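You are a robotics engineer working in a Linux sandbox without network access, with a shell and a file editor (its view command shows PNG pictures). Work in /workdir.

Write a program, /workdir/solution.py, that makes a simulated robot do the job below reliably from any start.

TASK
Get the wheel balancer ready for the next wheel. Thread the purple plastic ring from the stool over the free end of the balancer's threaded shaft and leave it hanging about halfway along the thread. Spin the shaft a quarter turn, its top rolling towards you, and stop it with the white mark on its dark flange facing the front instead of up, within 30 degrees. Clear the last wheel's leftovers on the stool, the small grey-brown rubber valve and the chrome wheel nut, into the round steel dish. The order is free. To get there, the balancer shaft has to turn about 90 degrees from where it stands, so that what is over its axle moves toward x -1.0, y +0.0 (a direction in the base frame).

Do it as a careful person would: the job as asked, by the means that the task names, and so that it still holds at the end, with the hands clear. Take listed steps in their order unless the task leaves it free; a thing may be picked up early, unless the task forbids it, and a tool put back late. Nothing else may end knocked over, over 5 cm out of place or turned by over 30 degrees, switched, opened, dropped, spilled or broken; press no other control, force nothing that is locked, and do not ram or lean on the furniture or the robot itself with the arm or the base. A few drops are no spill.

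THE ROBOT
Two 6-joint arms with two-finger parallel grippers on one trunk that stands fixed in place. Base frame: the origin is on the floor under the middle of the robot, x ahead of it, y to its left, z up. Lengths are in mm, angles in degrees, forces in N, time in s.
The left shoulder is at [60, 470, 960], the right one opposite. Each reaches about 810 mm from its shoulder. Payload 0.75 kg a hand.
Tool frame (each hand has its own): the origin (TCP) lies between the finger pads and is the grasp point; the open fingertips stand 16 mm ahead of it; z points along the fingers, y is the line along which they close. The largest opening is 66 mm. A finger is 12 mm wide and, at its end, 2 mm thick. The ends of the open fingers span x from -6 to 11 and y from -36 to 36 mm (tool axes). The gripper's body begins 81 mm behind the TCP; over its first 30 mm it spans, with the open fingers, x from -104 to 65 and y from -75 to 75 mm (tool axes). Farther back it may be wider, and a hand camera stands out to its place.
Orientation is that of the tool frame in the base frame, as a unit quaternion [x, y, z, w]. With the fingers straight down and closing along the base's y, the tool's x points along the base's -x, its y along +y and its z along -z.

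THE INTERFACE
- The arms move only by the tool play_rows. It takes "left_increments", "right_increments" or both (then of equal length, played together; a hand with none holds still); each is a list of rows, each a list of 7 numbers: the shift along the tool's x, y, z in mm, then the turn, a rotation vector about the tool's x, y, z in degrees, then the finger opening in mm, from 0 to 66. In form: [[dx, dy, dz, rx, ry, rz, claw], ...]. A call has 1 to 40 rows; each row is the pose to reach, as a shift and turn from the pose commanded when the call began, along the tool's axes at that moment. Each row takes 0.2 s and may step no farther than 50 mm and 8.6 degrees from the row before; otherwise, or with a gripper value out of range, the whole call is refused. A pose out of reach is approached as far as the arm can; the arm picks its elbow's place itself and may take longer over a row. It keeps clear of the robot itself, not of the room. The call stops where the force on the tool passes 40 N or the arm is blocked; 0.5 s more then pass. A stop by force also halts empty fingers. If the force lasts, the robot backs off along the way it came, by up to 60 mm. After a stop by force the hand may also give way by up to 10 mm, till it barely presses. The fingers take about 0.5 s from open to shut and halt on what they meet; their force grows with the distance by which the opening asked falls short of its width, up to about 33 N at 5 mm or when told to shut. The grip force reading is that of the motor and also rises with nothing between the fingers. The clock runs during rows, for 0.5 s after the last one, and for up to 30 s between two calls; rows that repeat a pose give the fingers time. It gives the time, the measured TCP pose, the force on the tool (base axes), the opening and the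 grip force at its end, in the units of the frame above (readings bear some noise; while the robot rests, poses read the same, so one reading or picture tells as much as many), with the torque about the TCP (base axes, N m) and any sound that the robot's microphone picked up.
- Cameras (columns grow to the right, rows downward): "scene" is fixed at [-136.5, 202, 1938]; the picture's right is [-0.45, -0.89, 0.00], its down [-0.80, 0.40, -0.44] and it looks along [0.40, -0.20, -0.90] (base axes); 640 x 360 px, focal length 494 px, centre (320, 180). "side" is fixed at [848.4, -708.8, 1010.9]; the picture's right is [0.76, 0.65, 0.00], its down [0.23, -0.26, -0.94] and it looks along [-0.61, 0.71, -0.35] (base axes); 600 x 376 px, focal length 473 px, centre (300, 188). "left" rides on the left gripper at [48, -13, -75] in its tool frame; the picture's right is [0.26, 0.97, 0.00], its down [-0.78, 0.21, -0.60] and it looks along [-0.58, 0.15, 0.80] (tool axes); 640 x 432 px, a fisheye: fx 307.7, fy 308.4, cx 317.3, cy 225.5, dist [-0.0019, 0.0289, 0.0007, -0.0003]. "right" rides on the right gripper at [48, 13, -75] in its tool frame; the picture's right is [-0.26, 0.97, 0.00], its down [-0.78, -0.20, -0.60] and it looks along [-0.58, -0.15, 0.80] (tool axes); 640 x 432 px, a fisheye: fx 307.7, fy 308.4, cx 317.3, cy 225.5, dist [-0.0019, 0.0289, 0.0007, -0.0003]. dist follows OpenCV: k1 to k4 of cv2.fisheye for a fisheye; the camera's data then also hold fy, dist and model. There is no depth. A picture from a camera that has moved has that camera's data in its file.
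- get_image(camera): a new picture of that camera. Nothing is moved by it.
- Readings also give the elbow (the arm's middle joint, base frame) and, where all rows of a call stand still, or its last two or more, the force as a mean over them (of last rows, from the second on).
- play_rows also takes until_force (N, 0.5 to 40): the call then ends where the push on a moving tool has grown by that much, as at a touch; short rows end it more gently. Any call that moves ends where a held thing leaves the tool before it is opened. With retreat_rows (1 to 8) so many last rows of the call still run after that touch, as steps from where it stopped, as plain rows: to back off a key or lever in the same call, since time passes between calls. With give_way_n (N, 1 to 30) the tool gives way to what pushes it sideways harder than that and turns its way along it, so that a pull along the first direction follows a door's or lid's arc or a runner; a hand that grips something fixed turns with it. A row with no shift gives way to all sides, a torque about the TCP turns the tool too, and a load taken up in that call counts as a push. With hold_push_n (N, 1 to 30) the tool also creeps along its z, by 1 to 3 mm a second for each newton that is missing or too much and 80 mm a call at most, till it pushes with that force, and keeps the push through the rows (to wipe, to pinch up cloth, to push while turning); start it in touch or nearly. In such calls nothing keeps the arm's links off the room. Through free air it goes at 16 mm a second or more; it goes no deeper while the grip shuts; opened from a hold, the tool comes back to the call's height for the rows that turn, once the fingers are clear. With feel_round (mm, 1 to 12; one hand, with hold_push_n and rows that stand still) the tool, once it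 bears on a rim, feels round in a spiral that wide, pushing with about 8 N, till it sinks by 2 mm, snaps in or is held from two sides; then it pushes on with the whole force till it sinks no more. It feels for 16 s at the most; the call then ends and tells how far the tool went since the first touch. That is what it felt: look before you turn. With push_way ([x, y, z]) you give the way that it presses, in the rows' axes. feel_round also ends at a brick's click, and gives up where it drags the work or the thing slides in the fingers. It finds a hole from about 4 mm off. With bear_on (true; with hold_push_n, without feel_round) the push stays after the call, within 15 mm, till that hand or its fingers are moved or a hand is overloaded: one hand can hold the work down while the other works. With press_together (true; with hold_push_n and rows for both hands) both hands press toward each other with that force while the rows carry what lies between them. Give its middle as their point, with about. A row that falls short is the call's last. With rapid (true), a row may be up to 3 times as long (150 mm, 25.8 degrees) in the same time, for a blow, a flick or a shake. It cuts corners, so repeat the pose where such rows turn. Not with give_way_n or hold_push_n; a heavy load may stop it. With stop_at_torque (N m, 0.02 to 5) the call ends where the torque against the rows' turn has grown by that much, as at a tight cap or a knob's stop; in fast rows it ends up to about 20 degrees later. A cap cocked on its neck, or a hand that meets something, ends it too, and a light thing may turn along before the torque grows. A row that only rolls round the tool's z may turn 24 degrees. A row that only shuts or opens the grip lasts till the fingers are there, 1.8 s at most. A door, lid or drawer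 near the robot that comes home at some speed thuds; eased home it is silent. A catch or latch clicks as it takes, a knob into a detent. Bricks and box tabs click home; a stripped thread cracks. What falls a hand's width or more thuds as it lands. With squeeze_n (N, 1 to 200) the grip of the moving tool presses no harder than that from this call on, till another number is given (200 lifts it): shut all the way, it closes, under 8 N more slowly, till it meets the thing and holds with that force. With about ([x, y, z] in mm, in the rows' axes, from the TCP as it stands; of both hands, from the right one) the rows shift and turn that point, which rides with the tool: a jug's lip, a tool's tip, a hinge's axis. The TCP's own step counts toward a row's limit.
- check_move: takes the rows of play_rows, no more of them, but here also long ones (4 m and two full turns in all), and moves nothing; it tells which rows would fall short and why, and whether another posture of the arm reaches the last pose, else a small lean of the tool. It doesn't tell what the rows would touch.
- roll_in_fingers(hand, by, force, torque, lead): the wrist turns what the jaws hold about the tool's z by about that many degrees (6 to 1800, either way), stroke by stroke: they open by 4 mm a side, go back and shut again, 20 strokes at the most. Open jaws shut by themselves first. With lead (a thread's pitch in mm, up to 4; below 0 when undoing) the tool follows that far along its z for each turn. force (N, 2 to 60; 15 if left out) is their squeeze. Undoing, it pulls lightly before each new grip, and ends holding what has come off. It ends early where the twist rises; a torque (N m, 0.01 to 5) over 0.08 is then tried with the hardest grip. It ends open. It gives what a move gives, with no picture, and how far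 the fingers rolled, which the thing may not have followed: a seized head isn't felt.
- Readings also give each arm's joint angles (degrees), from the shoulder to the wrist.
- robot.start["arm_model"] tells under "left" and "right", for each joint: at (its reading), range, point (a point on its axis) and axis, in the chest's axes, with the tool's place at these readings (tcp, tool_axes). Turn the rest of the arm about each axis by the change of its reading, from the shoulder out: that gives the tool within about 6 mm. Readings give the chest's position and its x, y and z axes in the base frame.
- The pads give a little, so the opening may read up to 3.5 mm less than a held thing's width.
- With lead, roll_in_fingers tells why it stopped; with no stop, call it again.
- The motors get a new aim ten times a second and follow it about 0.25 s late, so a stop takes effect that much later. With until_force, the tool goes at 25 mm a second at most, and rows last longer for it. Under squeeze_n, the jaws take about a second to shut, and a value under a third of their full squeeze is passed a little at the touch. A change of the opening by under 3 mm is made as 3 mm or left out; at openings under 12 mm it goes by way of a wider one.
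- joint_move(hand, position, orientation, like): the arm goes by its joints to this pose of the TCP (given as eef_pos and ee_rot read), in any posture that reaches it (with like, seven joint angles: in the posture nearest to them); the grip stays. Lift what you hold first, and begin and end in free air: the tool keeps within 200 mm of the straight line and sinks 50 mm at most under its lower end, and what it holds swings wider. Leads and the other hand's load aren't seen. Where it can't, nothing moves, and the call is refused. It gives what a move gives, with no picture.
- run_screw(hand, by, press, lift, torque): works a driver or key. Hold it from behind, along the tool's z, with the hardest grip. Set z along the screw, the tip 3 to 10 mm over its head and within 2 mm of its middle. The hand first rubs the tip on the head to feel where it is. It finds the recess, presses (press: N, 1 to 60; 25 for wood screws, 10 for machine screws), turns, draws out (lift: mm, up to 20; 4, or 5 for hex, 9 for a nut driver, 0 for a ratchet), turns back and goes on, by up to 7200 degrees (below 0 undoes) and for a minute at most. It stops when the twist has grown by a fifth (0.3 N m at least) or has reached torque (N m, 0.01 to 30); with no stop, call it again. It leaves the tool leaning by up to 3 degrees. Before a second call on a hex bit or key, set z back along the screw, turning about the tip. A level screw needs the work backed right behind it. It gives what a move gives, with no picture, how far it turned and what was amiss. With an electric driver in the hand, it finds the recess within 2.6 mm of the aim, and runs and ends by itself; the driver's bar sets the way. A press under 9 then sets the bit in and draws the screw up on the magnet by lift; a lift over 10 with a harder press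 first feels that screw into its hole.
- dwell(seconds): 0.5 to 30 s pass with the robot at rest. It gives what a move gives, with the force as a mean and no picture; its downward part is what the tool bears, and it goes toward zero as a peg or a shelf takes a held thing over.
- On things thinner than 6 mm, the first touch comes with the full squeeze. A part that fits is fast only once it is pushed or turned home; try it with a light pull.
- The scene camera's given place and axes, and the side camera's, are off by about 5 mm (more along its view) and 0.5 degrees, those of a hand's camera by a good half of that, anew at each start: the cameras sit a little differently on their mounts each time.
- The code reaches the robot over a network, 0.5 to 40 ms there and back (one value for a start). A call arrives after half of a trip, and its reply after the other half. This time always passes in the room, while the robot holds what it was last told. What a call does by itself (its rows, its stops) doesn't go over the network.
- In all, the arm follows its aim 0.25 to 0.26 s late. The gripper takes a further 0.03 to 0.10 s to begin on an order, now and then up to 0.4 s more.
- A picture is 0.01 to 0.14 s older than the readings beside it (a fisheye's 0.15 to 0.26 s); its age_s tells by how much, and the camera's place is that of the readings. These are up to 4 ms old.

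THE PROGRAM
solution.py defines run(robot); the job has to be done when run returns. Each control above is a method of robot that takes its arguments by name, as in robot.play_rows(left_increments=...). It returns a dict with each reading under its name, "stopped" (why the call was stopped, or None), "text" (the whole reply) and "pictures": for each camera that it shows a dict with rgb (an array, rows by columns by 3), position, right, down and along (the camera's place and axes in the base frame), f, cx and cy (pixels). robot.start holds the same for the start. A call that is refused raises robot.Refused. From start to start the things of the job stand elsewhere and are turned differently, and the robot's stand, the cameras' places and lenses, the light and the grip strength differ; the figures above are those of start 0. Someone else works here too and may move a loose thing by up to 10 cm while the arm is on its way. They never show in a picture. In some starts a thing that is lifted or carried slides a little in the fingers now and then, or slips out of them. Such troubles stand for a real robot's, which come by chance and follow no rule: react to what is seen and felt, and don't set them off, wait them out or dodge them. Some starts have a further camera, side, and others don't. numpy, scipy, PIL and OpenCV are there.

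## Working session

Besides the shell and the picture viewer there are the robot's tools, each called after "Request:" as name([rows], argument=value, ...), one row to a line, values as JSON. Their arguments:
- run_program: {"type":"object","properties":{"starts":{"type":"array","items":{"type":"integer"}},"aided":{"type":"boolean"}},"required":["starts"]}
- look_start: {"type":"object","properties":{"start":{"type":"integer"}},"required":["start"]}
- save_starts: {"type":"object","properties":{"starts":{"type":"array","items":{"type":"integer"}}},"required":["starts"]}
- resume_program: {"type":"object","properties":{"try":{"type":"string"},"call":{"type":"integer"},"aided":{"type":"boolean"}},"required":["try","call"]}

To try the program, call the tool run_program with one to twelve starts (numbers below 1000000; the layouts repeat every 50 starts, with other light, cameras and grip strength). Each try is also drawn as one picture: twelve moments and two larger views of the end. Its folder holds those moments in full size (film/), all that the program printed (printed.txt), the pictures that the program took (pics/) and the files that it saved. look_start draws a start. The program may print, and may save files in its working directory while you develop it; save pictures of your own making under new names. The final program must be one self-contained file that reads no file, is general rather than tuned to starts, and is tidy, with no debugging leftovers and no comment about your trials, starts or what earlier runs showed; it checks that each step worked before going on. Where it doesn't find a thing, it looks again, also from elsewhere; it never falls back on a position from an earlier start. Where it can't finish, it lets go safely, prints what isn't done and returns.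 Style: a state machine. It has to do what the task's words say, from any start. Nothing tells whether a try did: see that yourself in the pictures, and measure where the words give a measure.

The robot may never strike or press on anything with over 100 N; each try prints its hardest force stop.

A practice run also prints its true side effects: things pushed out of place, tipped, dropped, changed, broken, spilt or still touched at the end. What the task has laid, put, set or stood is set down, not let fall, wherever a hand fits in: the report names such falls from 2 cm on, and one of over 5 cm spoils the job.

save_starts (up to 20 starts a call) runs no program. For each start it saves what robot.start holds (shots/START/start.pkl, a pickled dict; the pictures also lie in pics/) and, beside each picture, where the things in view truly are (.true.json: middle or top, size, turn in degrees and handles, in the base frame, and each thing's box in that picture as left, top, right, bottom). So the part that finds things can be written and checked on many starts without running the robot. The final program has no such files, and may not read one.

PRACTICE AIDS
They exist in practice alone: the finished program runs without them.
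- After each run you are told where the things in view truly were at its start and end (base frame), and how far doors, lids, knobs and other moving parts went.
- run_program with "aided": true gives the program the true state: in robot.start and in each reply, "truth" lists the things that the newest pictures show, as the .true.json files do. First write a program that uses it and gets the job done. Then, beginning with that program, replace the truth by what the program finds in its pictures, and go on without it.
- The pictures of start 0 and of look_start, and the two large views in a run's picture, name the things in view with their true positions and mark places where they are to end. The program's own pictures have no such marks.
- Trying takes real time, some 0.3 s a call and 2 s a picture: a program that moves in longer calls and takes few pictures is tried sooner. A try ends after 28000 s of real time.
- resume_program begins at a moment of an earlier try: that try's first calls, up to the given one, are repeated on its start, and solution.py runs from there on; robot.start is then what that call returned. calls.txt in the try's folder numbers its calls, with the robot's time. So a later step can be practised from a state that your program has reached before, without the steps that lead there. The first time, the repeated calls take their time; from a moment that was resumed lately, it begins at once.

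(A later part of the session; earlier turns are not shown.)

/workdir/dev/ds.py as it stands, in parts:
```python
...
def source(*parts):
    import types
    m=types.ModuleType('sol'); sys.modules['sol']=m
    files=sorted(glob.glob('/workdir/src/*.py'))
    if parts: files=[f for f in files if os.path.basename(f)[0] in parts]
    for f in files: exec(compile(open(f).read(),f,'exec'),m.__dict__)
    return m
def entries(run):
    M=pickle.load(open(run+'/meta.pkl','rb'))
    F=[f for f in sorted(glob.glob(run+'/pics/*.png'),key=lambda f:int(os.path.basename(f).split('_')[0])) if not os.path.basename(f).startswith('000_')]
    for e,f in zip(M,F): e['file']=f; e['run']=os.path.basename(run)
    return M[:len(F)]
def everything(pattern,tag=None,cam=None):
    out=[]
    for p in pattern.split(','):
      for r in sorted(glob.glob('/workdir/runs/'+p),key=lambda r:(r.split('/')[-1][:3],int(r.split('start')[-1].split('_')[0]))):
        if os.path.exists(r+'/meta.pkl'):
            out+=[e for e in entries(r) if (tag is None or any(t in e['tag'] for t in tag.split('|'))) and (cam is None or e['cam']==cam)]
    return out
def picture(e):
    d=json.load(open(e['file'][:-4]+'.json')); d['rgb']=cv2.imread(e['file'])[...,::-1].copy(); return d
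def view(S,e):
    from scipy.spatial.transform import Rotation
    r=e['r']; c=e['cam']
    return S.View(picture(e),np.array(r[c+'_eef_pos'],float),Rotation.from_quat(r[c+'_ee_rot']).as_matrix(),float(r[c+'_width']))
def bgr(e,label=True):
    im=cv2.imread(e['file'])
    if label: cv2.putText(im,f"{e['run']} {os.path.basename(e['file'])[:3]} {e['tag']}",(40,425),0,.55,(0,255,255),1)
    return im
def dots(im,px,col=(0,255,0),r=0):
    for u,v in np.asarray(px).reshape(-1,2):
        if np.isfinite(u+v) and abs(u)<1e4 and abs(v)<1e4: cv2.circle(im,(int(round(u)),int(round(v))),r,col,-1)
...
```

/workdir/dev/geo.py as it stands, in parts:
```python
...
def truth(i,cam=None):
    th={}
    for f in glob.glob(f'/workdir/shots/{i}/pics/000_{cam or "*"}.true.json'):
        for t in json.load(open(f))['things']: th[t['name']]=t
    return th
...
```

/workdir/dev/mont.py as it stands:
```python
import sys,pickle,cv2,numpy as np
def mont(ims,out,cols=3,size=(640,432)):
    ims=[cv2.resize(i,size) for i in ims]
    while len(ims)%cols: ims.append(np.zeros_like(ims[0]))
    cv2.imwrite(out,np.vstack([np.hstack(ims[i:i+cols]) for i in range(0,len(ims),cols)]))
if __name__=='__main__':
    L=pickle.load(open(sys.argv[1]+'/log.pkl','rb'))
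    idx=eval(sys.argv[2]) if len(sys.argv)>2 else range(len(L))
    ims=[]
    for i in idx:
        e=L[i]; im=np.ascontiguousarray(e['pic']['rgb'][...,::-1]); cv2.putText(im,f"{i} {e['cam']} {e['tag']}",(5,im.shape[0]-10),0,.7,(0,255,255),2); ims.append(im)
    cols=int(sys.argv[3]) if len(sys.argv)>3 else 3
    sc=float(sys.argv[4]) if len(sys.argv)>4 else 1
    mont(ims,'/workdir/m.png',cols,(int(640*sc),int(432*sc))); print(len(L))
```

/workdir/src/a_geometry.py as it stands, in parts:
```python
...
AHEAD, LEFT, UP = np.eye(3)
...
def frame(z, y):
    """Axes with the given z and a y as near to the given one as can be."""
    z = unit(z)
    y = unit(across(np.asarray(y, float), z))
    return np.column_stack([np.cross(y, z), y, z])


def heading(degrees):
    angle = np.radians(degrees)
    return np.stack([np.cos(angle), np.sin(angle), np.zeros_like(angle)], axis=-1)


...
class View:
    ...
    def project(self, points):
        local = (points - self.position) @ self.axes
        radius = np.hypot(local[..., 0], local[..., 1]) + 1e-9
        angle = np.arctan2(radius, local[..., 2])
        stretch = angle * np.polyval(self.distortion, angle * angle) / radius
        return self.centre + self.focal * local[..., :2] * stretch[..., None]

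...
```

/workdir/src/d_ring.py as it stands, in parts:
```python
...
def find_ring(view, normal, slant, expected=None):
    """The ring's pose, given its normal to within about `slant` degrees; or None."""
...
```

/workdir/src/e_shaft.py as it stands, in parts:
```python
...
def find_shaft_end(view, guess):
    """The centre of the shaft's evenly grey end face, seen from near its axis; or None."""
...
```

Request:
run_program(starts=[0,1,3,7,8,9,10,11], aided=true)

```text
start 0: the program ran to its end; ended at 203 s after 123 calls; force stops 0; side effects: none; picture: runs/014_start0/film.png
truly, at the start (base frame, mm): purple hub ring middle [322.0, -241.0, 640.0], turned 135.0 degrees; balancer shaft thread top [420.0, 90.0, 718.0], turned 0.0 degrees; balancer shaft middle [420.0, 234.0, 700.0], turned to 0.0 degrees (shut 0.0, open 360.0); perished snap-in valve middle [495.0, -376.0, 644.0], turned -169.0 degrees; top dish top [472.0, -252.0, 649.0], turned -7.0 degrees; chrome wheel nut middle [447.0, -377.0, 650.0], turned -44.0 degrees; steel parts dish middle [472.0, -252.0, 660.0], turned -7.0 degrees; balancer hood middle [716.0, 201.0, 844.0], turned to 72.0 degrees (shut 0.0, open 72.0)
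truly, at the end (base frame, mm): purple hub ring middle [421.0, 85.0, 687.0], turned 178.0 degrees; balancer shaft thread top [420.0, 90.0, 718.0], turned 0.0 degrees; balancer shaft middle [420.0, 234.0, 700.0], turned to 88.4 degrees (shut 0.0, open 360.0); perished snap-in valve middle [467.0, -233.0, 658.0], turned -174.0 degrees; top dish top [472.0, -252.0, 649.0], turned -7.0 degrees; chrome wheel nut middle [447.0, -270.0, 664.0], turned -24.0 degrees; steel parts dish middle [472.0, -252.0, 660.0], turned -7.0 degrees; distance gauge arm middle [457.0, 542.0, 802.0], slid to -0.0 (shut 0.0, open 190.0); clip-on wheel weight middle [555.0, 537.0, 939.0], turned -87.0 degrees; balancer hood middle [716.0, 201.0, 844.0], turned to 72.0 degrees (shut 0.0, open 72.0); clip-on wheel weight middle [579.0, 538.0, 939.0], turned -87.0 degrees; workshop stool middle [400.0, -300.0, 318.0], turned -90.0 degrees; clip-on wheel weight middle [602.0, 537.0, 939.0], turned -88.0 degrees
truly, parts that move: balancer shaft turns from 0 (shut) to 360 (open) degrees: 0 at the start, 0 to 88.4 on the way, 88.4 at the end; balancer hood turns from 0 (shut) to 72 (open) degrees: 72 at the start, 72 to 72 on the way, 72 at the end; distance gauge arm slides from 0 (shut) to 190 (open) mm: -0 at the start, -0 to -0 on the way, -0 at the end; wheel balancer main switch turns from 0 (shut) to 90 (open) degrees: 90 at the start, 90 to 90 on the way, 90 at the end

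start 1: the program ran to its end; ended at 225 s after 143 calls; force stops 0; side effects: none; picture: runs/014_start1/film.png
truly, at the start (base frame, mm): purple hub ring middle [332.0, -222.0, 640.0], turned -27.0 degrees; balancer shaft thread top [420.0, 90.0, 718.0], turned 0.0 degrees; balancer shaft middle [420.0, 234.0, 700.0], turned to 0.0 degrees (shut 0.0, open 360.0); perished snap-in valve middle [276.0, -334.0, 644.0], turned -11.0 degrees; top dish top [466.0, -274.0, 649.0], turned -163.0 degrees; chrome wheel nut middle [322.0, -320.0, 650.0], turned -129.0 degrees; steel parts dish middle [466.0, -274.0, 660.0], turned -163.0 degrees; workshop stool middle [400.0, -300.0, 318.0], turned -90.0 degrees
truly, at the end (base frame, mm): purple hub ring middle [424.0, 96.0, 686.0], turned 5.0 degrees; balancer shaft thread top [420.0, 90.0, 718.0], turned 0.0 degrees; balancer shaft middle [420.0, 234.0, 700.0], turned to 93.1 degrees (shut 0.0, open 360.0); perished snap-in valve middle [449.0, -262.0, 658.0], turned -26.0 degrees; top dish top [466.0, -274.0, 649.0], turned -163.0 degrees; chrome wheel nut middle [479.0, -274.0, 664.0], turned -151.0 degrees; steel parts dish middle [466.0, -274.0, 660.0], turned -163.0 degrees; distance gauge arm middle [457.0, 542.0, 802.0], slid to -0.0 (shut 0.0, open 190.0); clip-on wheel weight middle [555.0, 537.0, 939.0], turned -87.0 degrees; balancer hood middle [716.0, 201.0, 844.0], turned to 72.0 degrees (shut 0.0, open 72.0); clip-on wheel weight middle [579.0, 538.0, 939.0], turned -87.0 degrees; workshop stool middle [400.0, -300.0, 318.0], turned -90.0 degrees; clip-on wheel weight middle [602.0, 537.0, 939.0], turned -88.0 degrees
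truly, parts that move: balancer shaft turns from 0 (shut) to 360 (open) degrees: 0 at the start, 0 to 93.1 on the way, 93.1 at the end; distance gauge arm slides from 0 (shut) to 190 (open) mm: -0 at the start, -0 to -0 on the way, -0 at the end; balancer hood turns from 0 (shut) to 72 (open) degrees: 72 at the start, 72 to 72 on the way, 72 at the end; wheel balancer main switch turns from 0 (shut) to 90 (open) degrees: 90 at the start, 90 to 90 on the way, 90 at the end

start 3: the program ran to its end; ended at 203 s after 126 calls; force stops 0; side effects: none; picture: runs/014_start3/film.png
truly, at the start (base frame, mm): purple hub ring middle [330.0, -212.0, 640.0], turned -144.0 degrees; balancer shaft thread top [470.0, 190.0, 718.0], turned 0.0 degrees; balancer shaft middle [470.0, 334.0, 700.0], turned to 0.0 degrees (shut 0.0, open 360.0); perished snap-in valve middle [430.0, -294.0, 644.0], turned -177.0 degrees; top dish top [473.0, -167.0, 649.0], turned 72.0 degrees; chrome wheel nut middle [369.0, -309.0, 650.0], turned -119.0 degrees; steel parts dish middle [473.0, -167.0, 660.0], turned 72.0 degrees; balancer hood middle [766.0, 301.0, 844.0], turned to 72.0 degrees (shut 0.0, open 72.0); workshop stool middle [450.0, -200.0, 318.0], turned -90.0 degrees
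truly, at the end (base frame, mm): purple hub ring middle [473.0, 190.0, 686.0], turned 178.0 degrees; balancer shaft thread top [470.0, 190.0, 718.0], turned 0.0 degrees; balancer shaft middle [470.0, 334.0, 700.0], turned to 85.8 degrees (shut 0.0, open 360.0); perished snap-in valve middle [472.0, -148.0, 658.0], turned -174.0 degrees; top dish top [473.0, -167.0, 649.0], turned 72.0 degrees; chrome wheel nut middle [452.0, -176.0, 664.0], turned -121.0 degrees; steel parts dish middle [473.0, -167.0, 660.0], turned 72.0 degrees
truly, parts that move: balancer shaft turns from 0 (shut) to 360 (open) degrees: 0 at the start, 0 to 85.8 on the way, 85.8 at the end; balancer hood turns from 0 (shut) to 72 (open) degrees: 72 at the start, 72 to 72 on the way, 72 at the end; distance gauge arm slides from 0 (shut) to 190 (open) mm: -0 at the start, -0 to -0 on the way, -0 at the end

start 7: the program ran to its end; ended at 463 s after 280 calls; force stops 0; side effects: none; picture: runs/014_start7/film.png
truly, at the start (base frame, mm): purple hub ring middle [289.0, -303.0, 640.0], turned 76.0 degrees; balancer shaft thread top [420.0, 140.0, 718.0], turned 0.0 degrees; balancer shaft middle [420.0, 284.0, 700.0], turned to 0.0 degrees (shut 0.0, open 360.0); perished snap-in valve middle [375.0, -332.0, 644.0], turned -159.0 degrees; top dish top [470.0, -201.0, 649.0], turned 113.0 degrees; chrome wheel nut middle [471.0, -359.0, 650.0], turned 112.0 degrees; steel parts dish middle [470.0, -201.0, 660.0], turned 113.0 degrees; workshop stool middle [400.0, -250.0, 318.0], turned -90.0 degrees
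truly, at the end (base frame, mm): purple hub ring middle [319.0, -243.0, 640.0], turned 57.0 degrees; balancer shaft thread top [420.0, 140.0, 718.0], turned 0.0 degrees; balancer shaft middle [420.0, 284.0, 700.0], turned to 74.9 degrees (shut 0.0, open 360.0); perished snap-in valve middle [458.0, -188.0, 658.0], turned -159.0 degrees; top dish top [470.0, -201.0, 649.0], turned 113.0 degrees; chrome wheel nut middle [489.0, -189.0, 664.0], turned 111.0 degrees; steel parts dish middle [470.0, -201.0, 660.0], turned 113.0 degrees; balancer hood middle [716.0, 251.0, 844.0], turned to 72.0 degrees (shut 0.0, open 72.0); workshop stool middle [400.0, -250.0, 318.0], turned -90.0 degrees
truly, parts that move: balancer shaft turns from 0 (shut) to 360 (open) degrees: 0 at the start, 0 to 74.9 on the way, 74.9 at the end; balancer hood turns from 0 (shut) to 72 (open) degrees: 72 at the start, 72 to 72 on the way, 72 at the end; distance gauge arm slides from 0 (shut) to 190 (open) mm: -0 at the start, -0 to -0 on the way, -0 at the end
Setback in HAND_OVER: the left hand does not see the ring
Setback in HAND_OVER: the left hand does not see the ring
Setback in HAND_OVER: the left hand does not see the ring
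Setback in HAND_OVER: the left hand does not see the ring
Setback in HAND_OVER: the left hand does not see the ring
Setback in HAND_OVER: the left hand does not see the ring
Setback in HAND_OVER: the left hand does not see the ring
Not done: the ring does not hang halfway along the thread.

start 8: the program ran to its end; ended at 199 s after 124 calls; force stops 0; side effects: none; picture: runs/014_start8/film.png
truly, at the start (base frame, mm): purple hub ring middle [330.0, -247.0, 640.0], turned 86.0 degrees; balancer shaft thread top [420.0, 90.0, 718.0], turned 0.0 degrees; balancer shaft middle [420.0, 234.0, 700.0], turned to 0.0 degrees (shut 0.0, open 360.0); perished snap-in valve middle [288.0, -356.0, 644.0], turned -171.0 degrees; top dish top [465.0, -291.0, 649.0], turned -173.0 degrees; chrome wheel nut middle [490.0, -387.0, 650.0], turned -136.0 degrees; steel parts dish middle [465.0, -291.0, 660.0], turned -173.0 degrees; workshop stool middle [400.0, -300.0, 318.0], turned -90.0 degrees; balancer hood middle [716.0, 201.0, 844.0], turned to 72.0 degrees (shut 0.0, open 72.0)
truly, at the end (base frame, mm): purple hub ring middle [424.0, 95.0, 686.0], turned -177.0 degrees; balancer shaft thread top [420.0, 90.0, 718.0], turned 0.0 degrees; balancer shaft middle [420.0, 234.0, 700.0], turned to 92.4 degrees (shut 0.0, open 360.0); perished snap-in valve middle [457.0, -278.0, 658.0], turned -171.0 degrees; top dish top [465.0, -291.0, 649.0], turned -173.0 degrees; chrome wheel nut middle [463.0, -311.0, 664.0], turned -137.0 degrees; steel parts dish middle [465.0, -291.0, 660.0], turned -173.0 degrees; balancer hood middle [716.0, 201.0, 844.0], turned to 72.0 degrees (shut 0.0, open 72.0); workshop stool middle [400.0, -300.0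, 318.0], turned -90.0 degrees
truly, parts that move: balancer shaft turns from 0 (shut) to 360 (open) degrees: 0 at the start, 0 to 92.4 on the way, 92.4 at the end; balancer hood turns from 0 (shut) to 72 (open) degrees: 72 at the start, 72 to 72 on the way, 72 at the end; distance gauge arm slides from 0 (shut) to 190 (open) mm: -0 at the start, -0 to -0 on the way, -0 at the end

start 9: the program ran to its end; ended at 201 s after 122 calls; force stops 0; side effects: none; picture: runs/014_start9/film.png
truly, at the start (base frame, mm): purple hub ring middle [308.0, -213.0, 640.0], turned -97.0 degrees; balancer shaft thread top [420.0, 140.0, 718.0], turned 0.0 degrees; balancer shaft middle [420.0, 284.0, 700.0], turned to 0.0 degrees (shut 0.0, open 360.0); perished snap-in valve middle [342.0, -348.0, 644.0], turned -124.0 degrees; top dish top [475.0, -211.0, 649.0], turned -64.0 degrees; chrome wheel nut middle [523.0, -335.0, 650.0], turned -167.0 degrees; steel parts dish middle [475.0, -211.0, 660.0], turned -64.0 degrees; workshop stool middle [400.0, -250.0, 318.0], turned -90.0 degrees; balancer hood middle [716.0, 251.0, 844.0], turned to 72.0 degrees (shut 0.0, open 72.0)
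truly, at the end (base frame, mm): purple hub ring middle [423.0, 134.0, 686.0], turned 2.0 degrees; balancer shaft thread top [420.0, 140.0, 718.0], turned 0.0 degrees; balancer shaft middle [420.0, 284.0, 700.0], turned to 88.5 degrees (shut 0.0, open 360.0); perished snap-in valve middle [488.0, -222.0, 658.0], turned -124.0 degrees; top dish top [475.0, -211.0, 649.0], turned -64.0 degrees; chrome wheel nut middle [455.0, -224.0, 664.0], turned -163.0 degrees; steel parts dish middle [475.0, -211.0, 660.0], turned -64.0 degrees; balancer hood middle [716.0, 251.0, 844.0], turned to 72.0 degrees (shut 0.0, open 72.0); distance gauge arm middle [457.0, 592.0, 802.0], slid to -0.0 (shut 0.0, open 190.0); workshop stool middle [400.0, -250.0, 318.0], turned -90.0 degrees
truly, parts that move: balancer shaft turns from 0 (shut) to 360 (open) degrees: 0 at the start, 0 to 88.5 on the way, 88.5 at the end; balancer hood turns from 0 (shut) to 72 (open) degrees: 72 at the start, 72 to 72 on the way, 72 at the end; distance gauge arm slides from 0 (shut) to 190 (open) mm: -0 at the start, -0 to -0 on the way, -0 at the end

start 10: the program ran to its end; ended at 199 s after 124 calls; force stops 0; side effects: none; picture: runs/014_start10/film.png
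truly, at the start (base frame, mm): purple hub ring middle [383.0, -124.0, 640.0], turned 5.0 degrees; balancer shaft thread top [520.0, 240.0, 718.0], turned 0.0 degrees; balancer shaft middle [520.0, 384.0, 700.0], turned to 0.0 degrees (shut 0.0, open 360.0); perished snap-in valve middle [422.0, -238.0, 644.0], turned -50.0 degrees; top dish top [567.0, -124.0, 649.0], turned 166.0 degrees; chrome wheel nut middle [610.0, -239.0, 650.0], turned -152.0 degrees; steel parts dish middle [567.0, -124.0, 660.0], turned 166.0 degrees; workshop stool middle [500.0, -150.0, 318.0], turned -90.0 degrees
truly, at the end (base frame, mm): purple hub ring middle [520.0, 237.0, 687.0], turned -2.0 degrees; balancer shaft thread top [520.0, 240.0, 718.0], turned 0.0 degrees; balancer shaft middle [520.0, 384.0, 700.0], turned to 88.8 degrees (shut 0.0, open 360.0); perished snap-in valve middle [574.0, -105.0, 658.0], turned -98.0 degrees; top dish top [566.0, -126.0, 649.0], turned 162.0 degrees; chrome wheel nut middle [549.0, -132.0, 664.0], turned -146.0 degrees; steel parts dish middle [566.0, -126.0, 660.0], turned 162.0 degrees
truly, parts that move: balancer shaft turns from 0 (shut) to 360 (open) degrees: 0 at the start, 0 to 88.8 on the way, 88.8 at the end; balancer hood turns from 0 (shut) to 72 (open) degrees: 72 at the start, 72 to 72 on the way, 72 at the end; distance gauge arm slides from 0 (shut) to 190 (open) mm: -0 at the start, -0 to -0 on the way, -0 at the end

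start 11: the program ran to its end; ended at 209 s after 131 calls; force stops 0; side effects: none; picture: runs/014_start11/film.png
truly, at the start (base frame, mm): purple hub ring middle [348.0, -201.0, 640.0], turned -92.0 degrees; balancer shaft thread top [470.0, 140.0, 718.0], turned 0.0 degrees; balancer shaft middle [470.0, 284.0, 700.0], turned to 0.0 degrees (shut 0.0, open 360.0); perished snap-in valve middle [523.0, -340.0, 644.0], turned -9.0 degrees; top dish top [454.0, -217.0, 649.0], turned -179.0 degrees; chrome wheel nut middle [364.0, -364.0, 650.0], turned -48.0 degrees; steel parts dish middle [454.0, -217.0, 660.0], turned -179.0 degrees; workshop stool middle [450.0, -250.0, 318.0], turned -90.0 degrees
truly, at the end (base frame, mm): purple hub ring middle [467.0, 135.0, 686.0], turned 174.0 degrees; balancer shaft thread top [470.0, 140.0, 718.0], turned 0.0 degrees; balancer shaft middle [470.0, 284.0, 700.0], turned to 89.1 degrees (shut 0.0, open 360.0); perished snap-in valve middle [456.0, -198.0, 658.0], turned -7.0 degrees; top dish top [454.0, -217.0, 649.0], turned -179.0 degrees; chrome wheel nut middle [431.0, -227.0, 664.0], turned -28.0 degrees; steel parts dish middle [454.0, -217.0, 660.0], turned -179.0 degrees; workshop stool middle [450.0, -250.0, 318.0], turned -90.0 degrees
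truly, parts that move: balancer shaft turns from 0 (shut) to 360 (open) degrees: 0 at the start, -0.3 to 89.1 on the way, 89.1 at the end; balancer hood turns from 0 (shut) to 72 (open) degrees: 72 at the start, 72 to 72 on the way, 72 at the end; distance gauge arm slides from 0 (shut) to 190 (open) mm: -0 at the start, -0 to -0 on the way, -0 at the end
Setback in PICK: the wheel nut is no longer where it was seen
```

```bash
cd /workdir && sed -n 10,75p runs/014_start7/log.txt | cut -c1-190; python3 dev/ds.py '014_start7' 'hand_over' 3 0.7 '0:6'
```

```text
9   l at [416.5 159.  805.4] err [-4.1  1.6 -8.4] F [ 4. -4. -6.] w 66.0 j [  41.   36.   86.   -0.   59. -139.]
10   l grip 66.0 -> 66.0 0.1 F [ 4. -3. -7.]
12 LOOK left gauge_shaft mark  {}
      find_shaft Shaft(middle=([411.7, 117.9, 699.4]), axis=([0.2, 1. , 0.1]), score=0.19432763755321503)  0.1s
      find_mark 5.492965855137157  0.0s
      find_hanging_ring None  0.0s
14   l at [391.6 294.5 828.8] err [-1.   2.1 -0. ] F [ 3. -2.  7.] w 66.0 j [ 28.  18. 113.  -0.  49.  28.]
15 LOOK left turn_shaft mark  {}
      find_shaft Shaft(middle=([401.3, 155.8, 678.8]), axis=([0.1, 1. , 0.1]), score=0.17467890679836273)  0.1s
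16   l at [475.1 278.1 817.3] err [-2.  -0.2 -1.5] F [-15.   7.   1.] w 66.0 j [25. 32. 92.  0. 57. 25.]
17   l at [476.2 279.6 752.5] err [-0.9  1.3 -1.3] F [ 4. -1.  4.] w 66.0 j [25. 40. 93. -0. 48. 25.]
18   l grip 0 -> 25.2 13.3 F [ 9. -4.  6.]
20   l at [374.1 276.9 759.8] err [ 6.  -0.8  6. ] F [ 7. -1. 12.] w 25.2 j [ 32.  26. 118.  -1.  34.  30.]
21   l grip 66.0 -> 65.4 0.3 F [2. 1. 4.]
22   l at [368.2 276.1 844.4] err [-1.4 -1.   0.1] F [ -4.   1. -10.] w 65.4 j [ 32.  14. 116.   0.  50.  32.]
23   l grip 66.0 -> 65.4 0.0 F [-2.  1. -9.]
25 LOOK left gauge_shaft mark  {}
      find_shaft Shaft(middle=([407.8, 116.3, 698.6]), axis=([0.2, 1. , 0.1]), score=0.1930457055568695)  0.1s
      find_mark 81.25071876687929  0.0s
      find_hanging_ring None  0.0s
26   r grip 66.0 -> 66.0 0.2 F [8. 3. 3.]
27 LOOK right survey_stool ring  {'ring': ([289.0, -303.0, 640.0], 0)}
29 LOOK right survey_stool ring  {'ring': ([289.0, -303.0, 640.0], 0)}
      find_stool [ 379.9 -241.   635. ]  0.0s
31 LOOK right survey_stool ring  {'ring': ([289.0, -303.0, 640.0], 0)}
      find_stool [ 385.5 -239.1  635. ]  0.0s
      find_dish [ 453.5 -189.1  635. ]  0.1s
      find_ring Ring(centre=([ 277.8, -297.8,  640. ]), normal=([ 0., -0.,  1.]), quality=(1.0)) tool [-23.8 -83.7 337.9] n [  7.4   3.5 -56.4] 0.3s
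      find_valve Sighting(centre=([ 364.3, -322.9,  635. ]), score=0.5473353862762451, axis=([ 0.4, -0.9,  0. ]))  0.8s
      find_standing_nut Sighting(centre=([ 461.3, -344.7,  635. ]), score=0.8752679824829102, axis=None)  0.1s
      plan_grasp [ 309.  -304.1  653.5] y [-55.1  14.8   0. ] z [  0.   0. -57.] 0.1s
32   r grip 26.0 -> 26.1 0.0 F [10.  6.  0.]
34   r at [ 308.6 -305.3  732.3] err [-0.4 -1.2 -1.2] F [-7. -4.  8.] w 26.1 j [ 33.  25. 132.   0.  23. -42.]
35 LOOK right pick ring 80.0 {'ring': ([289.0, -303.0, 640.0], 0)}
      find_ring Ring(centre=([ 287.8, -306.6,  641.1]), normal=([0., 0., 1.]), quality=(1.0)) tool [ 6.6 19.5 91.3] n [ -0.8  -0.9 -57. ] 0.3s
      find_dish None  0.1s
      find_valve Sighting(centre=([ 372.9, -334.7,  636.6]), score=0.6644027829170227, axis=([ 0.5, -0.9,  0. ]))  0.7s
      plan_grasp [ 319.  -312.8  655.1] y [-55.1  14.8   0. ] z [  0.   0. -57.] 0.1s
36   r at [ 318.4 -312.5  675.2] err [-0.6  0.3 -0.4] F [-6. -3.  8.] w 26.1 j [ 31.  37. 129.   0.  15. -44.]
37 LOOK right pick ring 20.5 {'ring': ([289.0, -303.0, 640.0], 0)}
      find_ring Ring(centre=([ 288.7, -307.3,  641.1]), normal=([0., 0., 1.]), quality=(0.9923076923076923)) tool [ 2.8 30.  34.2] n [ -1.2  -0.8 -57. ] 0.4s
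      plan_grasp [ 319.8 -313.6  655.1] y [-55.1  14.8   0. ] z [  0.   0. -57.] 0.1s
38   r at [ 319.  -313.2  655.1] err [-0.8  0.4  0. ] F [-6. -2.  8.] w 26.1 j [ 31.  41. 127.  -0.  12. -43.]
39   r grip 0 -> 0.0 32.2 F [-3. -1.  9.]
40   r at [ 316.7 -315.1  717.8] err [-3.8 -2.6 -3.3] F [  6.   4. -14.] w 0.0 j [ 31.  28. 131.   1.  22. -45.]
41 LOOK right hand_over ring  {'ring': ([287.0, -305.0, 703.0], 1)}
      find_ring Ring(centre=([ 287.4, -309.7,  707.1]), normal=([-0. ,  0.1,  1. ]), quality=(0.8384615384615385)) tool [ 2.3 29.5 11.1] n [ -2.4   3.9 -56.8] 0.4s
      plan_hand_over ((([ 398.2, -177.6,  759.1]), ([[-1. ,  0. ,  0. ],       [ 0. ,  0.7,  0.7],       [-0. ,  0.7, -0.7]])), (([ 398.4, -120.2,  795.4]), ([[-1. ,  0. ,  0. ],       [ 0. 
42   r at [ 396.1 -178.2  756.7] err [-2.1 -0.6 -2.4] F [ 3. -0.  6.] w 0.0 j [ 25.  36. 117.  86.  38. -51.]
43 LOOK right hand_over ring  {'ring': ([393.0, -146.0, 764.0], 43)}
      find_ring Ring(centre=([ 393.6, -151.7,  770.5]), normal=([-0. , -0.6,  0.8]), quality=(0.7)) tool [ 2.9 28.7  8.2] n [ -0.    6.  -56.7] 0.4s
44   l grip 50 -> 50.4 0.1 F [ 6. -7. -8.]
46   l at [395.7 -83.9 824.1] err [ 0.1  1.2 -2.4] F [-11.  14.   6.] w 50.4 j [50. 50. 72. 63. 33.  3.]
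47 LOOK left hand_over ring 50.0 {'ring': ([393.0, -146.0, 764.0], 43)}
      find_ring Ring(centre=([ 360.8, -140.1,  748. ]), normal=([-0.2, -0.7,  0.7]), quality=(0.8577235772357723)) tool [34.8 21.9 92.1] n [ 11.3 -55.6   5.6] 0.5s
48 LOOK right hand_over ring 50.0 {'ring': ([393.0, -146.0, 764.0], 43)}
      find_ring Ring(centre=([ 393.3, -152.3,  771. ]), normal=([-0. , -0.6,  0.8]), quality=(0.75)) tool [ 3.  28.6  7.3] n [ -0.5   6.5 -56.6] 0.4s
      plan_set_down [ 307.8 -281.3  658.7] y [ 0.1 41.2 39.4] z [  2.2  39.3 -41.2] 0.1s
50   r at [ 395.9 -178.   756.6] err [0. 0. 0.] F [2. 1. 4.] w 0.0 j [ 25.  36. 117.  86.  38. -51.]
51   r at [ 309.3 -281.9  723.1] err [ 1.5 -0.6  0.4] F [5. 2. 5.] w 0.0 j [ 12.  36. 140. 101.  43. -87.]
52   r at [ 308.1 -281.7  659.1] err [ 0.3 -0.4  0.4] F [-3. -2.  9.] w 0.0 j [ 12.  51. 134. 110.  45. -99.]
53   r grip 20.0 -> 20.1 0.1 F [-0. -1.  6.]
54   r at [ 307.2 -299.3  674.8] err [-0.2 -0.8 -2.3] F [  4.   2. -14.] w 20.1 j [  8.  47. 136. 105.  44. -98.]
55   r at [ 305.9 -301.7  805. ] err [-1.3 -2.4  0. ] F [  6.   3. -12.] w 20.1 j [  8.  15. 145.  79.  43. -63.]
57   r grip 66.0 -> 66.0 0.0 F [1. 1. 2.]
59 LOOK right survey_stool ring  {'ring': ([301.0, -237.0, 640.0], 0)}
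6
```

View /workdir/m.png

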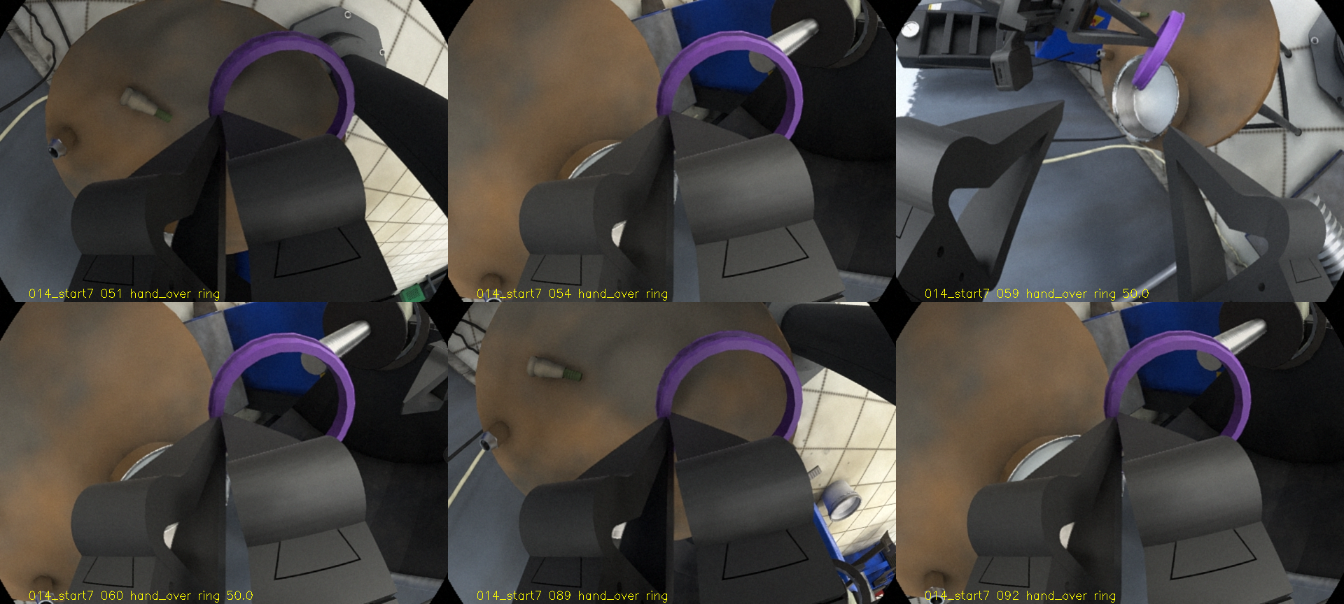

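```bash
cd /workdir && cat > dev/t_ringstat.py <<'E'
from ds import *
import re,geo
for run in sorted(sum((glob.glob('/workdir/runs/'+p) for p in sys.argv[1].split(',')),[]),key=lambda r:(r.split('/')[-1][:3],int(r.split('start')[-1]))):
    L=open(run+'/log.txt').read().split('\n'); o=os.path.basename(run)
    num=lambda s:np.array([float(x) for x in re.findall(r'-?\d+\.?\d*',s)])
    H=[L[i+1] for i,l in enumerate(L) if 'LOOK left hand_over' in l and ' tool ' in L[i+1]]
    if H:
        f=lambda h:(num(h.split(' tool ')[1])[:3]-[2,0,37]).round().astype(int).tolist()
        g=lambda h:num(h.split(' tool ')[1])[[3,5]].round().astype(int).tolist()
        o+=f' hand n{len(H)} first {f(H[0])} tilt {g(H[0])} last {f(H[-1])}'
    E=[e for e in entries(run) if e['tag'].startswith('line_up')]
    X,P=geo.truth(int(run.split('start')[1])%50)['balancer shaft']['pivot'][:2]
    if E and E[-1]['truth']:
        t=E[-1]['truth']['purple hub ring']; o+=f" line n{len(E)} off {(np.array(t['centre'])-[X,P-295,700]).astype(int).tolist()} tilt {t['tilt']} yaw {t['yaw']:.0f}"
        t=E[1]['truth']['purple hub ring']; o+=f" first {(np.array(t['centre'])-[X,P-295,700]).astype(int).tolist()}"
    o+=' marks '+' '.join(str(int(num(l)[0])) if 'None' not in l else '-' for l in L if 'find_mark' in l)
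    o+=' w '+' '.join(l.split('-> ')[1].split()[0] for l in L if 'l grip 0' in l)
    print(o.replace(', ',','))
E
python3 dev/t_ringstat.py '013_start5,014*'
```

```text
013_start5 hand n4 first [20,12,48] tilt [7,4] last [-1,-1,2] line n4 off [-1,-18,2] tilt 87 yaw -174 first [5,-19,-7] marks -5 - - 99 - - 103 91 w 23.5 7.8 23.5
014_start0 hand n3 first [-5,5,50] tilt [0,5] last [0,0,1] line n4 off [-10,-18,2] tilt 85 yaw 168 first [7,-35,-3] marks 2 86 86 w 22.6 8.1
014_start1 hand n7 first [14,14,52] tilt [2,0] last [-1,2,1] line n4 off [0,-19,3] tilt 83 yaw -7 first [8,-29,-5] marks 0 90 93 w 22.4 7.8
014_start3 hand n5 first [-8,2,29] tilt [-1,-5] last [0,-1,0] line n4 off [-3,-15,2] tilt 88 yaw 178 first [1,-52,7] marks -9 82 85 w 22.7 8.0
014_start7 hand n7 first [33,22,55] tilt [11,6] last [24,36,57] marks 5 81 w 25.2
014_start8 hand n3 first [-4,0,36] tilt [6,-1] last [-1,-3,-1] line n4 off [-5,-14,2] tilt 77 yaw 82 first [11,-43,-4] marks -5 92 91 w 23.2 8.0
014_start9 hand n3 first [-8,-7,50] tilt [2,0] last [0,-1,-2] line n5 off [-5,-14,1] tilt 91 yaw 10 first [-1,-36,1] marks -2 90 90 w 22.0 6.4
014_start10 hand n3 first [14,17,42] tilt [-1,2] last [-2,-2,2] line n4 off [-2,-15,1] tilt 90 yaw 0 first [-2,-18,-3] marks -2 90 86 w 22.2 7.8
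014_start11 hand n3 first [-6,12,39] tilt [-2,3] last [1,-2,1] line n4 off [-4,-18,3] tilt 88 yaw -64 first [13,-42,-9] marks 0 87 88 w 22.3 7.9
```

```bash
cd /workdir && grep -n -A45 'pick valve 80' runs/014_start10/log.txt | cut -c1-175 | sed -n 1,75p; python3 - <<'E'
import sys; sys.path.insert(0,'dev')
from ds import *
print([(e['tag'],e['truth']['steel parts dish']['centre'][:2],e['truth']['steel parts dish']['yaw']) for e in everything('014_start10',None,'right')][-12:])
E
```

```text
109:82 LOOK right pick valve 80.0 {'alve': ([422.0, -238.0, 644.0], 0)}
110-      find_valve Sighting(centre=([ 421.7, -234.8,  635. ]), score=0.6451966762542725, axis=([0.8, 0.6, 0. ]))  0.7s
111-      find_dish [ 577.2 -141.8  635. ]  0.1s
112-      plan_grasp [ 423.3 -233.7  654. ] y [-33.5  46.1   0. ] z [  0.   0. -57.] 0.0s
113-83   r at [ 421.  -232.5  683.5] err [-2.3  1.2  0.5] F [-11.  -7.   8.] w 33.9 j [33. 46. 99. -0. 36. -2.]
114-84 LOOK right pick valve 29.0 {'alve': ([422.0, -238.0, 644.0], 0)}
115-      find_valve Sighting(centre=([ 421.1, -237. ,  635. ]), score=0.652172327041626, axis=([0.9, 0.5, 0. ]))  0.7s
116-      plan_grasp [ 422.9 -236.   654. ] y [-28.5  49.4   0. ] z [  0.   0. -57.] 0.0s
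117-85   r at [ 424.8 -236.8  653.4] err [ 1.9 -0.8 -0.6] F [-12.  -6.   8.] w 33.9 j [33. 51. 97.  0. 33.  2.]
118-86   r grip 0 -> 12.1 25.1 F [-5. -3.  6.]
119-87   r at [ 427.  -236.   722.9] err [1.7 1.3 2.9] F [ 10.   6. -10.] w 12.1 j [33. 40. 99. -0. 40.  3.]
120-      plan_set_down [ 582.6 -132.3  677.4] y [ 6.  53.3 19.3] z [ 24.6  15.  -49.2] 0.3s
121-88   r at [ 581.9 -132.2  725.7] err [-0.7  0.1 -1.7] F [-11.  -7.   6.] w 12.1 j [33. 56. 71. -2. 23. 45.]
122-89 LOOK right set_down valve  {'alve': ([582.0, -128.0, 714.0], 30)}
123-      find_dish [ 568.2 -119.9  635. ]  0.1s
124-      plan_set_down [ 574.2 -108.3  677.4] y [ 6.  53.3 19.3] z [ 24.6  15.  -49.2] 0.0s
125-90   r at [ 571.8 -109.5  725.4] err [-2.4 -1.2 -2. ] F [-18. -14.   5.] w 12.1 j [36. 57. 69. -5. 24. 51.]
126-91 LOOK right set_down valve  {'alve': ([572.0, -105.0, 714.0], 30)}
127-      find_dish [ 562.2 -121.1  635. ]  0.1s
128-      plan_set_down [ 568.2 -109.5  677.4] y [ 6.  53.3 19.3] z [ 24.6  15.  -49.2] 0.0s
129-92   r at [ 566.7 -111.   721. ] err [-1.5 -1.5 -4.4] F [ 20.  14. -10.] w 12.1 j [36. 57. 71. -6. 23. 52.]
130-93   r at [ 568.6 -109.7  678.1] err [ 0.4 -0.2  0.7] F [-17. -14.  11.] w 12.1 j [36. 63. 68. -7. 20. 52.]
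131-94   r grip 24.1 -> 24.2 0.1 F [-14. -10.   9.]
132-95   r at [ 566.4 -111.   746.7] err [-2.1 -1.4 -5.4] F [ 17.  13. -11.] w 24.2 j [36. 53. 72. -6. 25. 51.]
133-96   r at [ 558.8 -116.6  768.5] err [3.1 0.9 0.1] F [19. 13. -7.] w 24.2 j [36. 49. 76. -6. 25. 52.]
134-97   r at [ 556.  -118.   801.3] err [-2.8 -1.4 -3.7] F [ 7.  5. -8.] w 24.2 j [36. 45. 76. -5. 29. 50.]
135-98   r grip 66.0 -> 65.9 0.1 F [ 9.  6. -8.]
136-100 LOOK right survey_stool valve  {'alve': ([574.0, -103.0, 658.0], 0)}
137-      find_stool [ 493.7 -145.8  635. ]  0.0s
138-      find_dish [ 564.1 -128.2  635. ]  0.1s
139-      find_ring Ring(centre=([534.5, 186.7, 745.7]), normal=([-0.1,  0. ,  1. ]), quality=(0.7863975156570492)) tool [-150.8  326.2  229. ] n [ 12.9   4.7 -55.3] 0.3s
140-      find_valve Sighting(centre=([638.6, -90.2, 635. ]), score=0.07883260399103165, axis=([-0.6,  0.8,  0. ]))  0.8s
141-      find_standing_nut Sighting(centre=([ 594.7, -246.7,  635. ]), score=0.6368141174316406, axis=None)  0.1s
142-      plan_grasp [ 593.7 -247.2  659.7] y [-28.5  49.4   0. ] z [ 11.9   6.9 -55.3] 0.5s
143-101   r grip 44.0 -> 44.1 0.0 F [ -3.  -1. -10.]
144-103   r at [ 577.8 -256.5  738.4] err [0.8 0.4 1.1] F [6. 3. 4.] w 44.1 j [ 22.  50.  76.   3.  40. -10.]
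145-104 LOOK right pick wheel nut 80.0 {' nut': ([610.0, -239.0, 650.0], 0)}
146-      find_standing_nut Sighting(centre=([ 614.3, -240.2,  635. ]), score=1.183354377746582, axis=None)  0.1s
147-      find_dish [ 583.6 -118.1  635. ]  0.1s
148-      plan_grasp [ 611.7 -241.6  660.2] y [-28.5  49.4   0. ] z [ 17.7  10.2 -53.2] 0.2s
149-105   r at [ 599.4 -247.1  693.2] err [-0.9  1.2 -1.5] F [-17.  -6.   9.] w 44.1 j [ 21.  57.  73.   6.  30. -14.]
150-106 LOOK right pick wheel nut 37.0 {' nut': ([610.0, -239.0, 650.0], 0)}
151-      find_standing_nut Sighting(centre=([ 613.2, -241.3,  635. ]), score=1.3997368812561035, axis=None)  0.1s
152-      plan_grasp [ 610.7 -242.7  660.2] y [-28.5  49.4   0. ] z [ 17.7  10.2 -53.2] 0.2s
153-107   r at [ 610.8 -243.5  660.9] err [ 0.1 -0.8  0.7] F [-21.  -7.   8.] w 44.1 j [ 21.  64.  67.   7.  29. -14.]
154-108   r grip 0 -> 18.3 25.0 F [-2. -1.  5.]
[('line_up ring 12.0', [567.0, -124.0], 166.0), ('survey_stool valve ', [567.0, -124.0], 166.0), ('pick valve 80.0', [567.0, -124.0], 166.0), ('pick valve 29.0', [567.0, -124.0], 166.0), ('set_down valve ', [567.0, -124.0], 166.0), ('set_down valve ', [567.0, -124.0], 166.0), ('survey_stool valve ', [567.0, -124.0], 166.0), ('pick wheel nut 80.0', [567.0, -124.0], 166.0), ('pick wheel nut 37.0', [567.0, -124.0], 166.0), ('set_down wheel nut ', [567.0, -124.0], 166.0), ('set_down wheel nut ', [567.0, -124.0], 166.0), ('survey_stool wheel nut ', [566.0, -126.0], 162.0)]
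```

```bash
cd /workdir && cat > dev/t_line.py <<'E'
from ds import *
import geo
S=source(); globals().update({k:v for k,v in S.__dict__.items() if not k.startswith('_')})
ims=[]
for run in sorted(sum((glob.glob('/workdir/runs/'+p) for p in sys.argv[1].split(',')),[]),key=lambda r:(r.split('/')[-1][:3],int(r.split('start')[-1]))):
    E=[e for e in entries(run) if e['tag'].startswith('line_up')]
    if not E or not E[0]['truth']: continue
    X,P=geo.truth(int(run.split('start')[1])%50)['balancer shaft']['pivot'][:2]; end=np.array([X,P-295,700.])
    V=[view(S,e) for e in E]
    for v,e in zip(V,E): v.position+=v.tool_axes@e['mount']
    se=find_shaft_end(V[0],end); o=f'{os.path.basename(run)} end {se-end} mounts {E[0]["mount"]} {E[-1]["mount"]}'
    for v,e in zip(V[1:],E[1:]):
        t=np.array(e['truth']['purple hub ring']['centre']); r=find_ring(v,-LEFT,15,se+t-end)
        o+=f' {((r.centre-se)-(t-end)).round().astype(int).tolist()}' if r else ' -'
    print(o.replace(', ',','))
    im=bgr(E[-1],False); c=heading(np.arange(0,360,6.))
    dots(im,v.project(se+S.SHAFT_END_RADIUS*c[:,[0,2,1]]),(0,0,255))
    if r:
        A=frame(r.normal,UP); dots(im,v.project(r.centre+29.25*c@A.T+4.5*r.normal)); dots(im,v.project(r.centre+37*c@A.T-4.5*r.normal),(255,255,0))
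    u,w=v.project(se).astype(int); ims.append(cv2.getRectSubPix(im,(180,180),(float(u),float(w))))
mont(ims,'/workdir/m.png',4,(300,300))
E
python3 dev/t_line.py '013_start5,014*'
```

```text
013_start5 end [ 5.1  0.4 11. ] mounts [-1.4 -0.7  5. ] [-1.4 -0.7  5. ] [0,5,-2] [1,5,-2] [1,5,-2]
014_start0 end [-7.9 -5.3 -6.2] mounts [ 1.4  2.8 -1. ] [ 1.4  2.8 -1. ] [5,1,-1] [7,1,0] [6,1,-1]
014_start1 end [15.1 -9.6  6.7] mounts [0.  0.7 1. ] [0.  0.7 1. ] [-1,2,-2] [0,3,-2] [0,3,-1]
014_start3 end [13.7 -9.1  9.5] mounts [-0.7  2.1  1. ] [-0.7  2.1  1. ] [1,2,-2] [1,2,-1] [1,1,-1]
014_start8 end [-5.2 -4.3  3. ] mounts [ 4.2  2.1 -2. ] [ 4.2  2.1 -2. ] [7,5,0] [6,0,-1] [6,1,0]
014_start9 end [-11.9  -1.2  -1.9] mounts [ 1.4  0.  -3. ] [ 1.4  0.  -3. ] [3,2,0] [2,2,0] [3,2,0] [3,0,1]
014_start10 end [ 11.8 -16.2   1.6] mounts [1.4 1.4 1. ] [1.4 1.4 1. ] [-1,4,0] [-1,5,-1] [0,4,-1]
014_start11 end [  2.1 -13.4  -3.6] mounts [ 0.  0. -3.] [ 0.  0. -3.] [1,3,1] [1,3,0] [1,4,-1]
```

View /workdir/m.png

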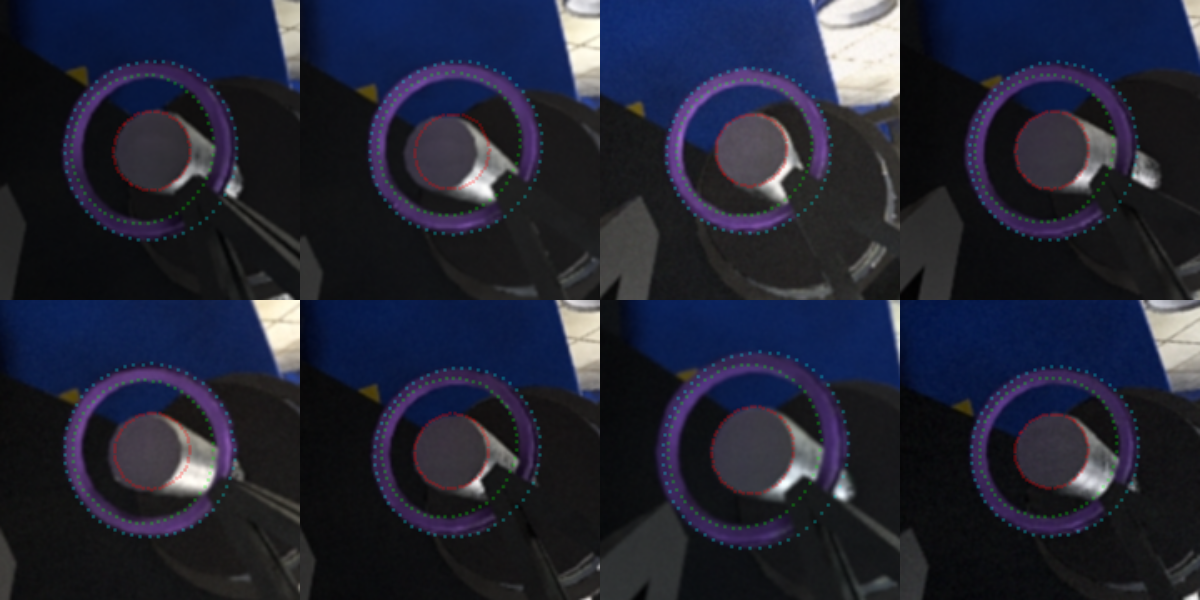

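```bash
cd /workdir && cat > /tmp/t.py <<'E'
import sys; sys.path.insert(0,'/workdir/dev')
from ds import *
import geo
S=source(); globals().update({k:v for k,v in S.__dict__.items() if not k.startswith('_')})
for n in (0,8,9,1):
    run=f'/workdir/runs/014_start{n}'
    X,P=geo.truth(n)['balancer shaft']['pivot'][:2]; end=np.array([X,P-295,700.])
    for e in [e for e in entries(run) if e['tag'].startswith('line_up')]:
        v=view(S,e); se=find_shaft_end(v,end); print(n,e['r']['t'],picture(e).get('age_s'),v.position,v.tool,None if se is None else (se-end,v.project(se)))
E
python3 /tmp/t.py; grep -n joint_move runs/014_start0/calls.txt | head -3 | cut -c1-200
```

```text
0 97.0 0.227 [ 365.8 -256.9  743. ] [ 386.3 -169.7  745.4] (array([-4.9, -3.9, -5.5]), array([305.4, 134.7]))
0 100.6 0.228 [ 365.7 -256.9  743. ] [ 386.  -169.6  745.4] (array([-0.4, -7.1, -5.4]), array([297.9, 135.8]))
0 102.4 0.231 [ 365.7 -256.9  743. ] [ 386.  -169.6  745.4] (array([ 0.3, -5.1, -6. ]), array([297.6, 135.7]))
0 103.9 0.23 [ 365.7 -256.9  743. ] [ 386.1 -169.6  745.4] (array([ 0.4, -4.7, -6.1]), array([297.6, 135.7]))
8 94.4 0.229 [ 371.5 -253.4  744.5] [ 393.  -166.2  747.4] (array([-2.7, -0.6,  5.6]), array([315.6, 143.4]))
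8 98.0 0.213 [ 371.3 -253.4  744.4] [ 392.6 -166.2  747.4] None
8 100.4 0.22 [ 371.2 -253.3  744.4] [ 392.6 -166.1  747.4] (array([ 0.7, -2.5,  5.8]), array([309.9, 144.6]))
8 102.0 0.225 [ 371.2 -253.3  744.4] [ 392.6 -166.1  747.4] (array([ 0.7, -2. ,  5.7]), array([310. , 144.6]))
9 95.0 0.197 [ 365.4 -203.9  742.6] [ 386.1 -116.7  745. ] (array([-11.5,   2.1,  -2.2]), array([315.8, 138.6]))
9 98.5 0.199 [ 365.4 -203.9  742.5] [ 386.  -116.6  744.9] (array([  1.7,  45.5, -12.8]), array([310.1, 138. ]))
9 100.0 0.207 [ 365.4 -203.9  742.5] [ 386.  -116.6  744.9] (array([-10.5,   1.2,  -1.6]), array([314.2, 139.5]))
9 101.5 0.205 [ 365.4 -203.9  742.5] [ 386.  -116.6  744.9] (array([-10.3,   1.9,  -1.8]), array([314.2, 139.5]))
9 103.0 0.2 [ 365.4 -203.9  742.5] [ 386.  -116.6  744.9] (array([-10.3,   2. ,  -1.8]), array([314.3, 139.5]))
1 103.8 0.231 [ 398.2 -277.1  753.5] [ 406.5 -187.5  753.1] (array([ 15.9, -10.4,   7.2]), array([283.6, 156.2]))
1 107.5 0.225 [ 398.2 -277.   753.4] [ 406.6 -187.4  753.1] None
1 109.3 0.221 [ 398.2 -277.   753.4] [ 406.6 -187.4  753.1] (array([ 15.4, -13.3,   7. ]), array([283.2, 155.1]))
1 110.8 0.232 [ 398.3 -277.   753.4] [ 406.6 -187.4  753.1] (array([ 15.8, -12.2,   6.8]), array([283.1, 155.1]))
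2:2 1.9 s joint_move
4:4 5.5 s joint_move
11:11 16.2 s joint_move
```

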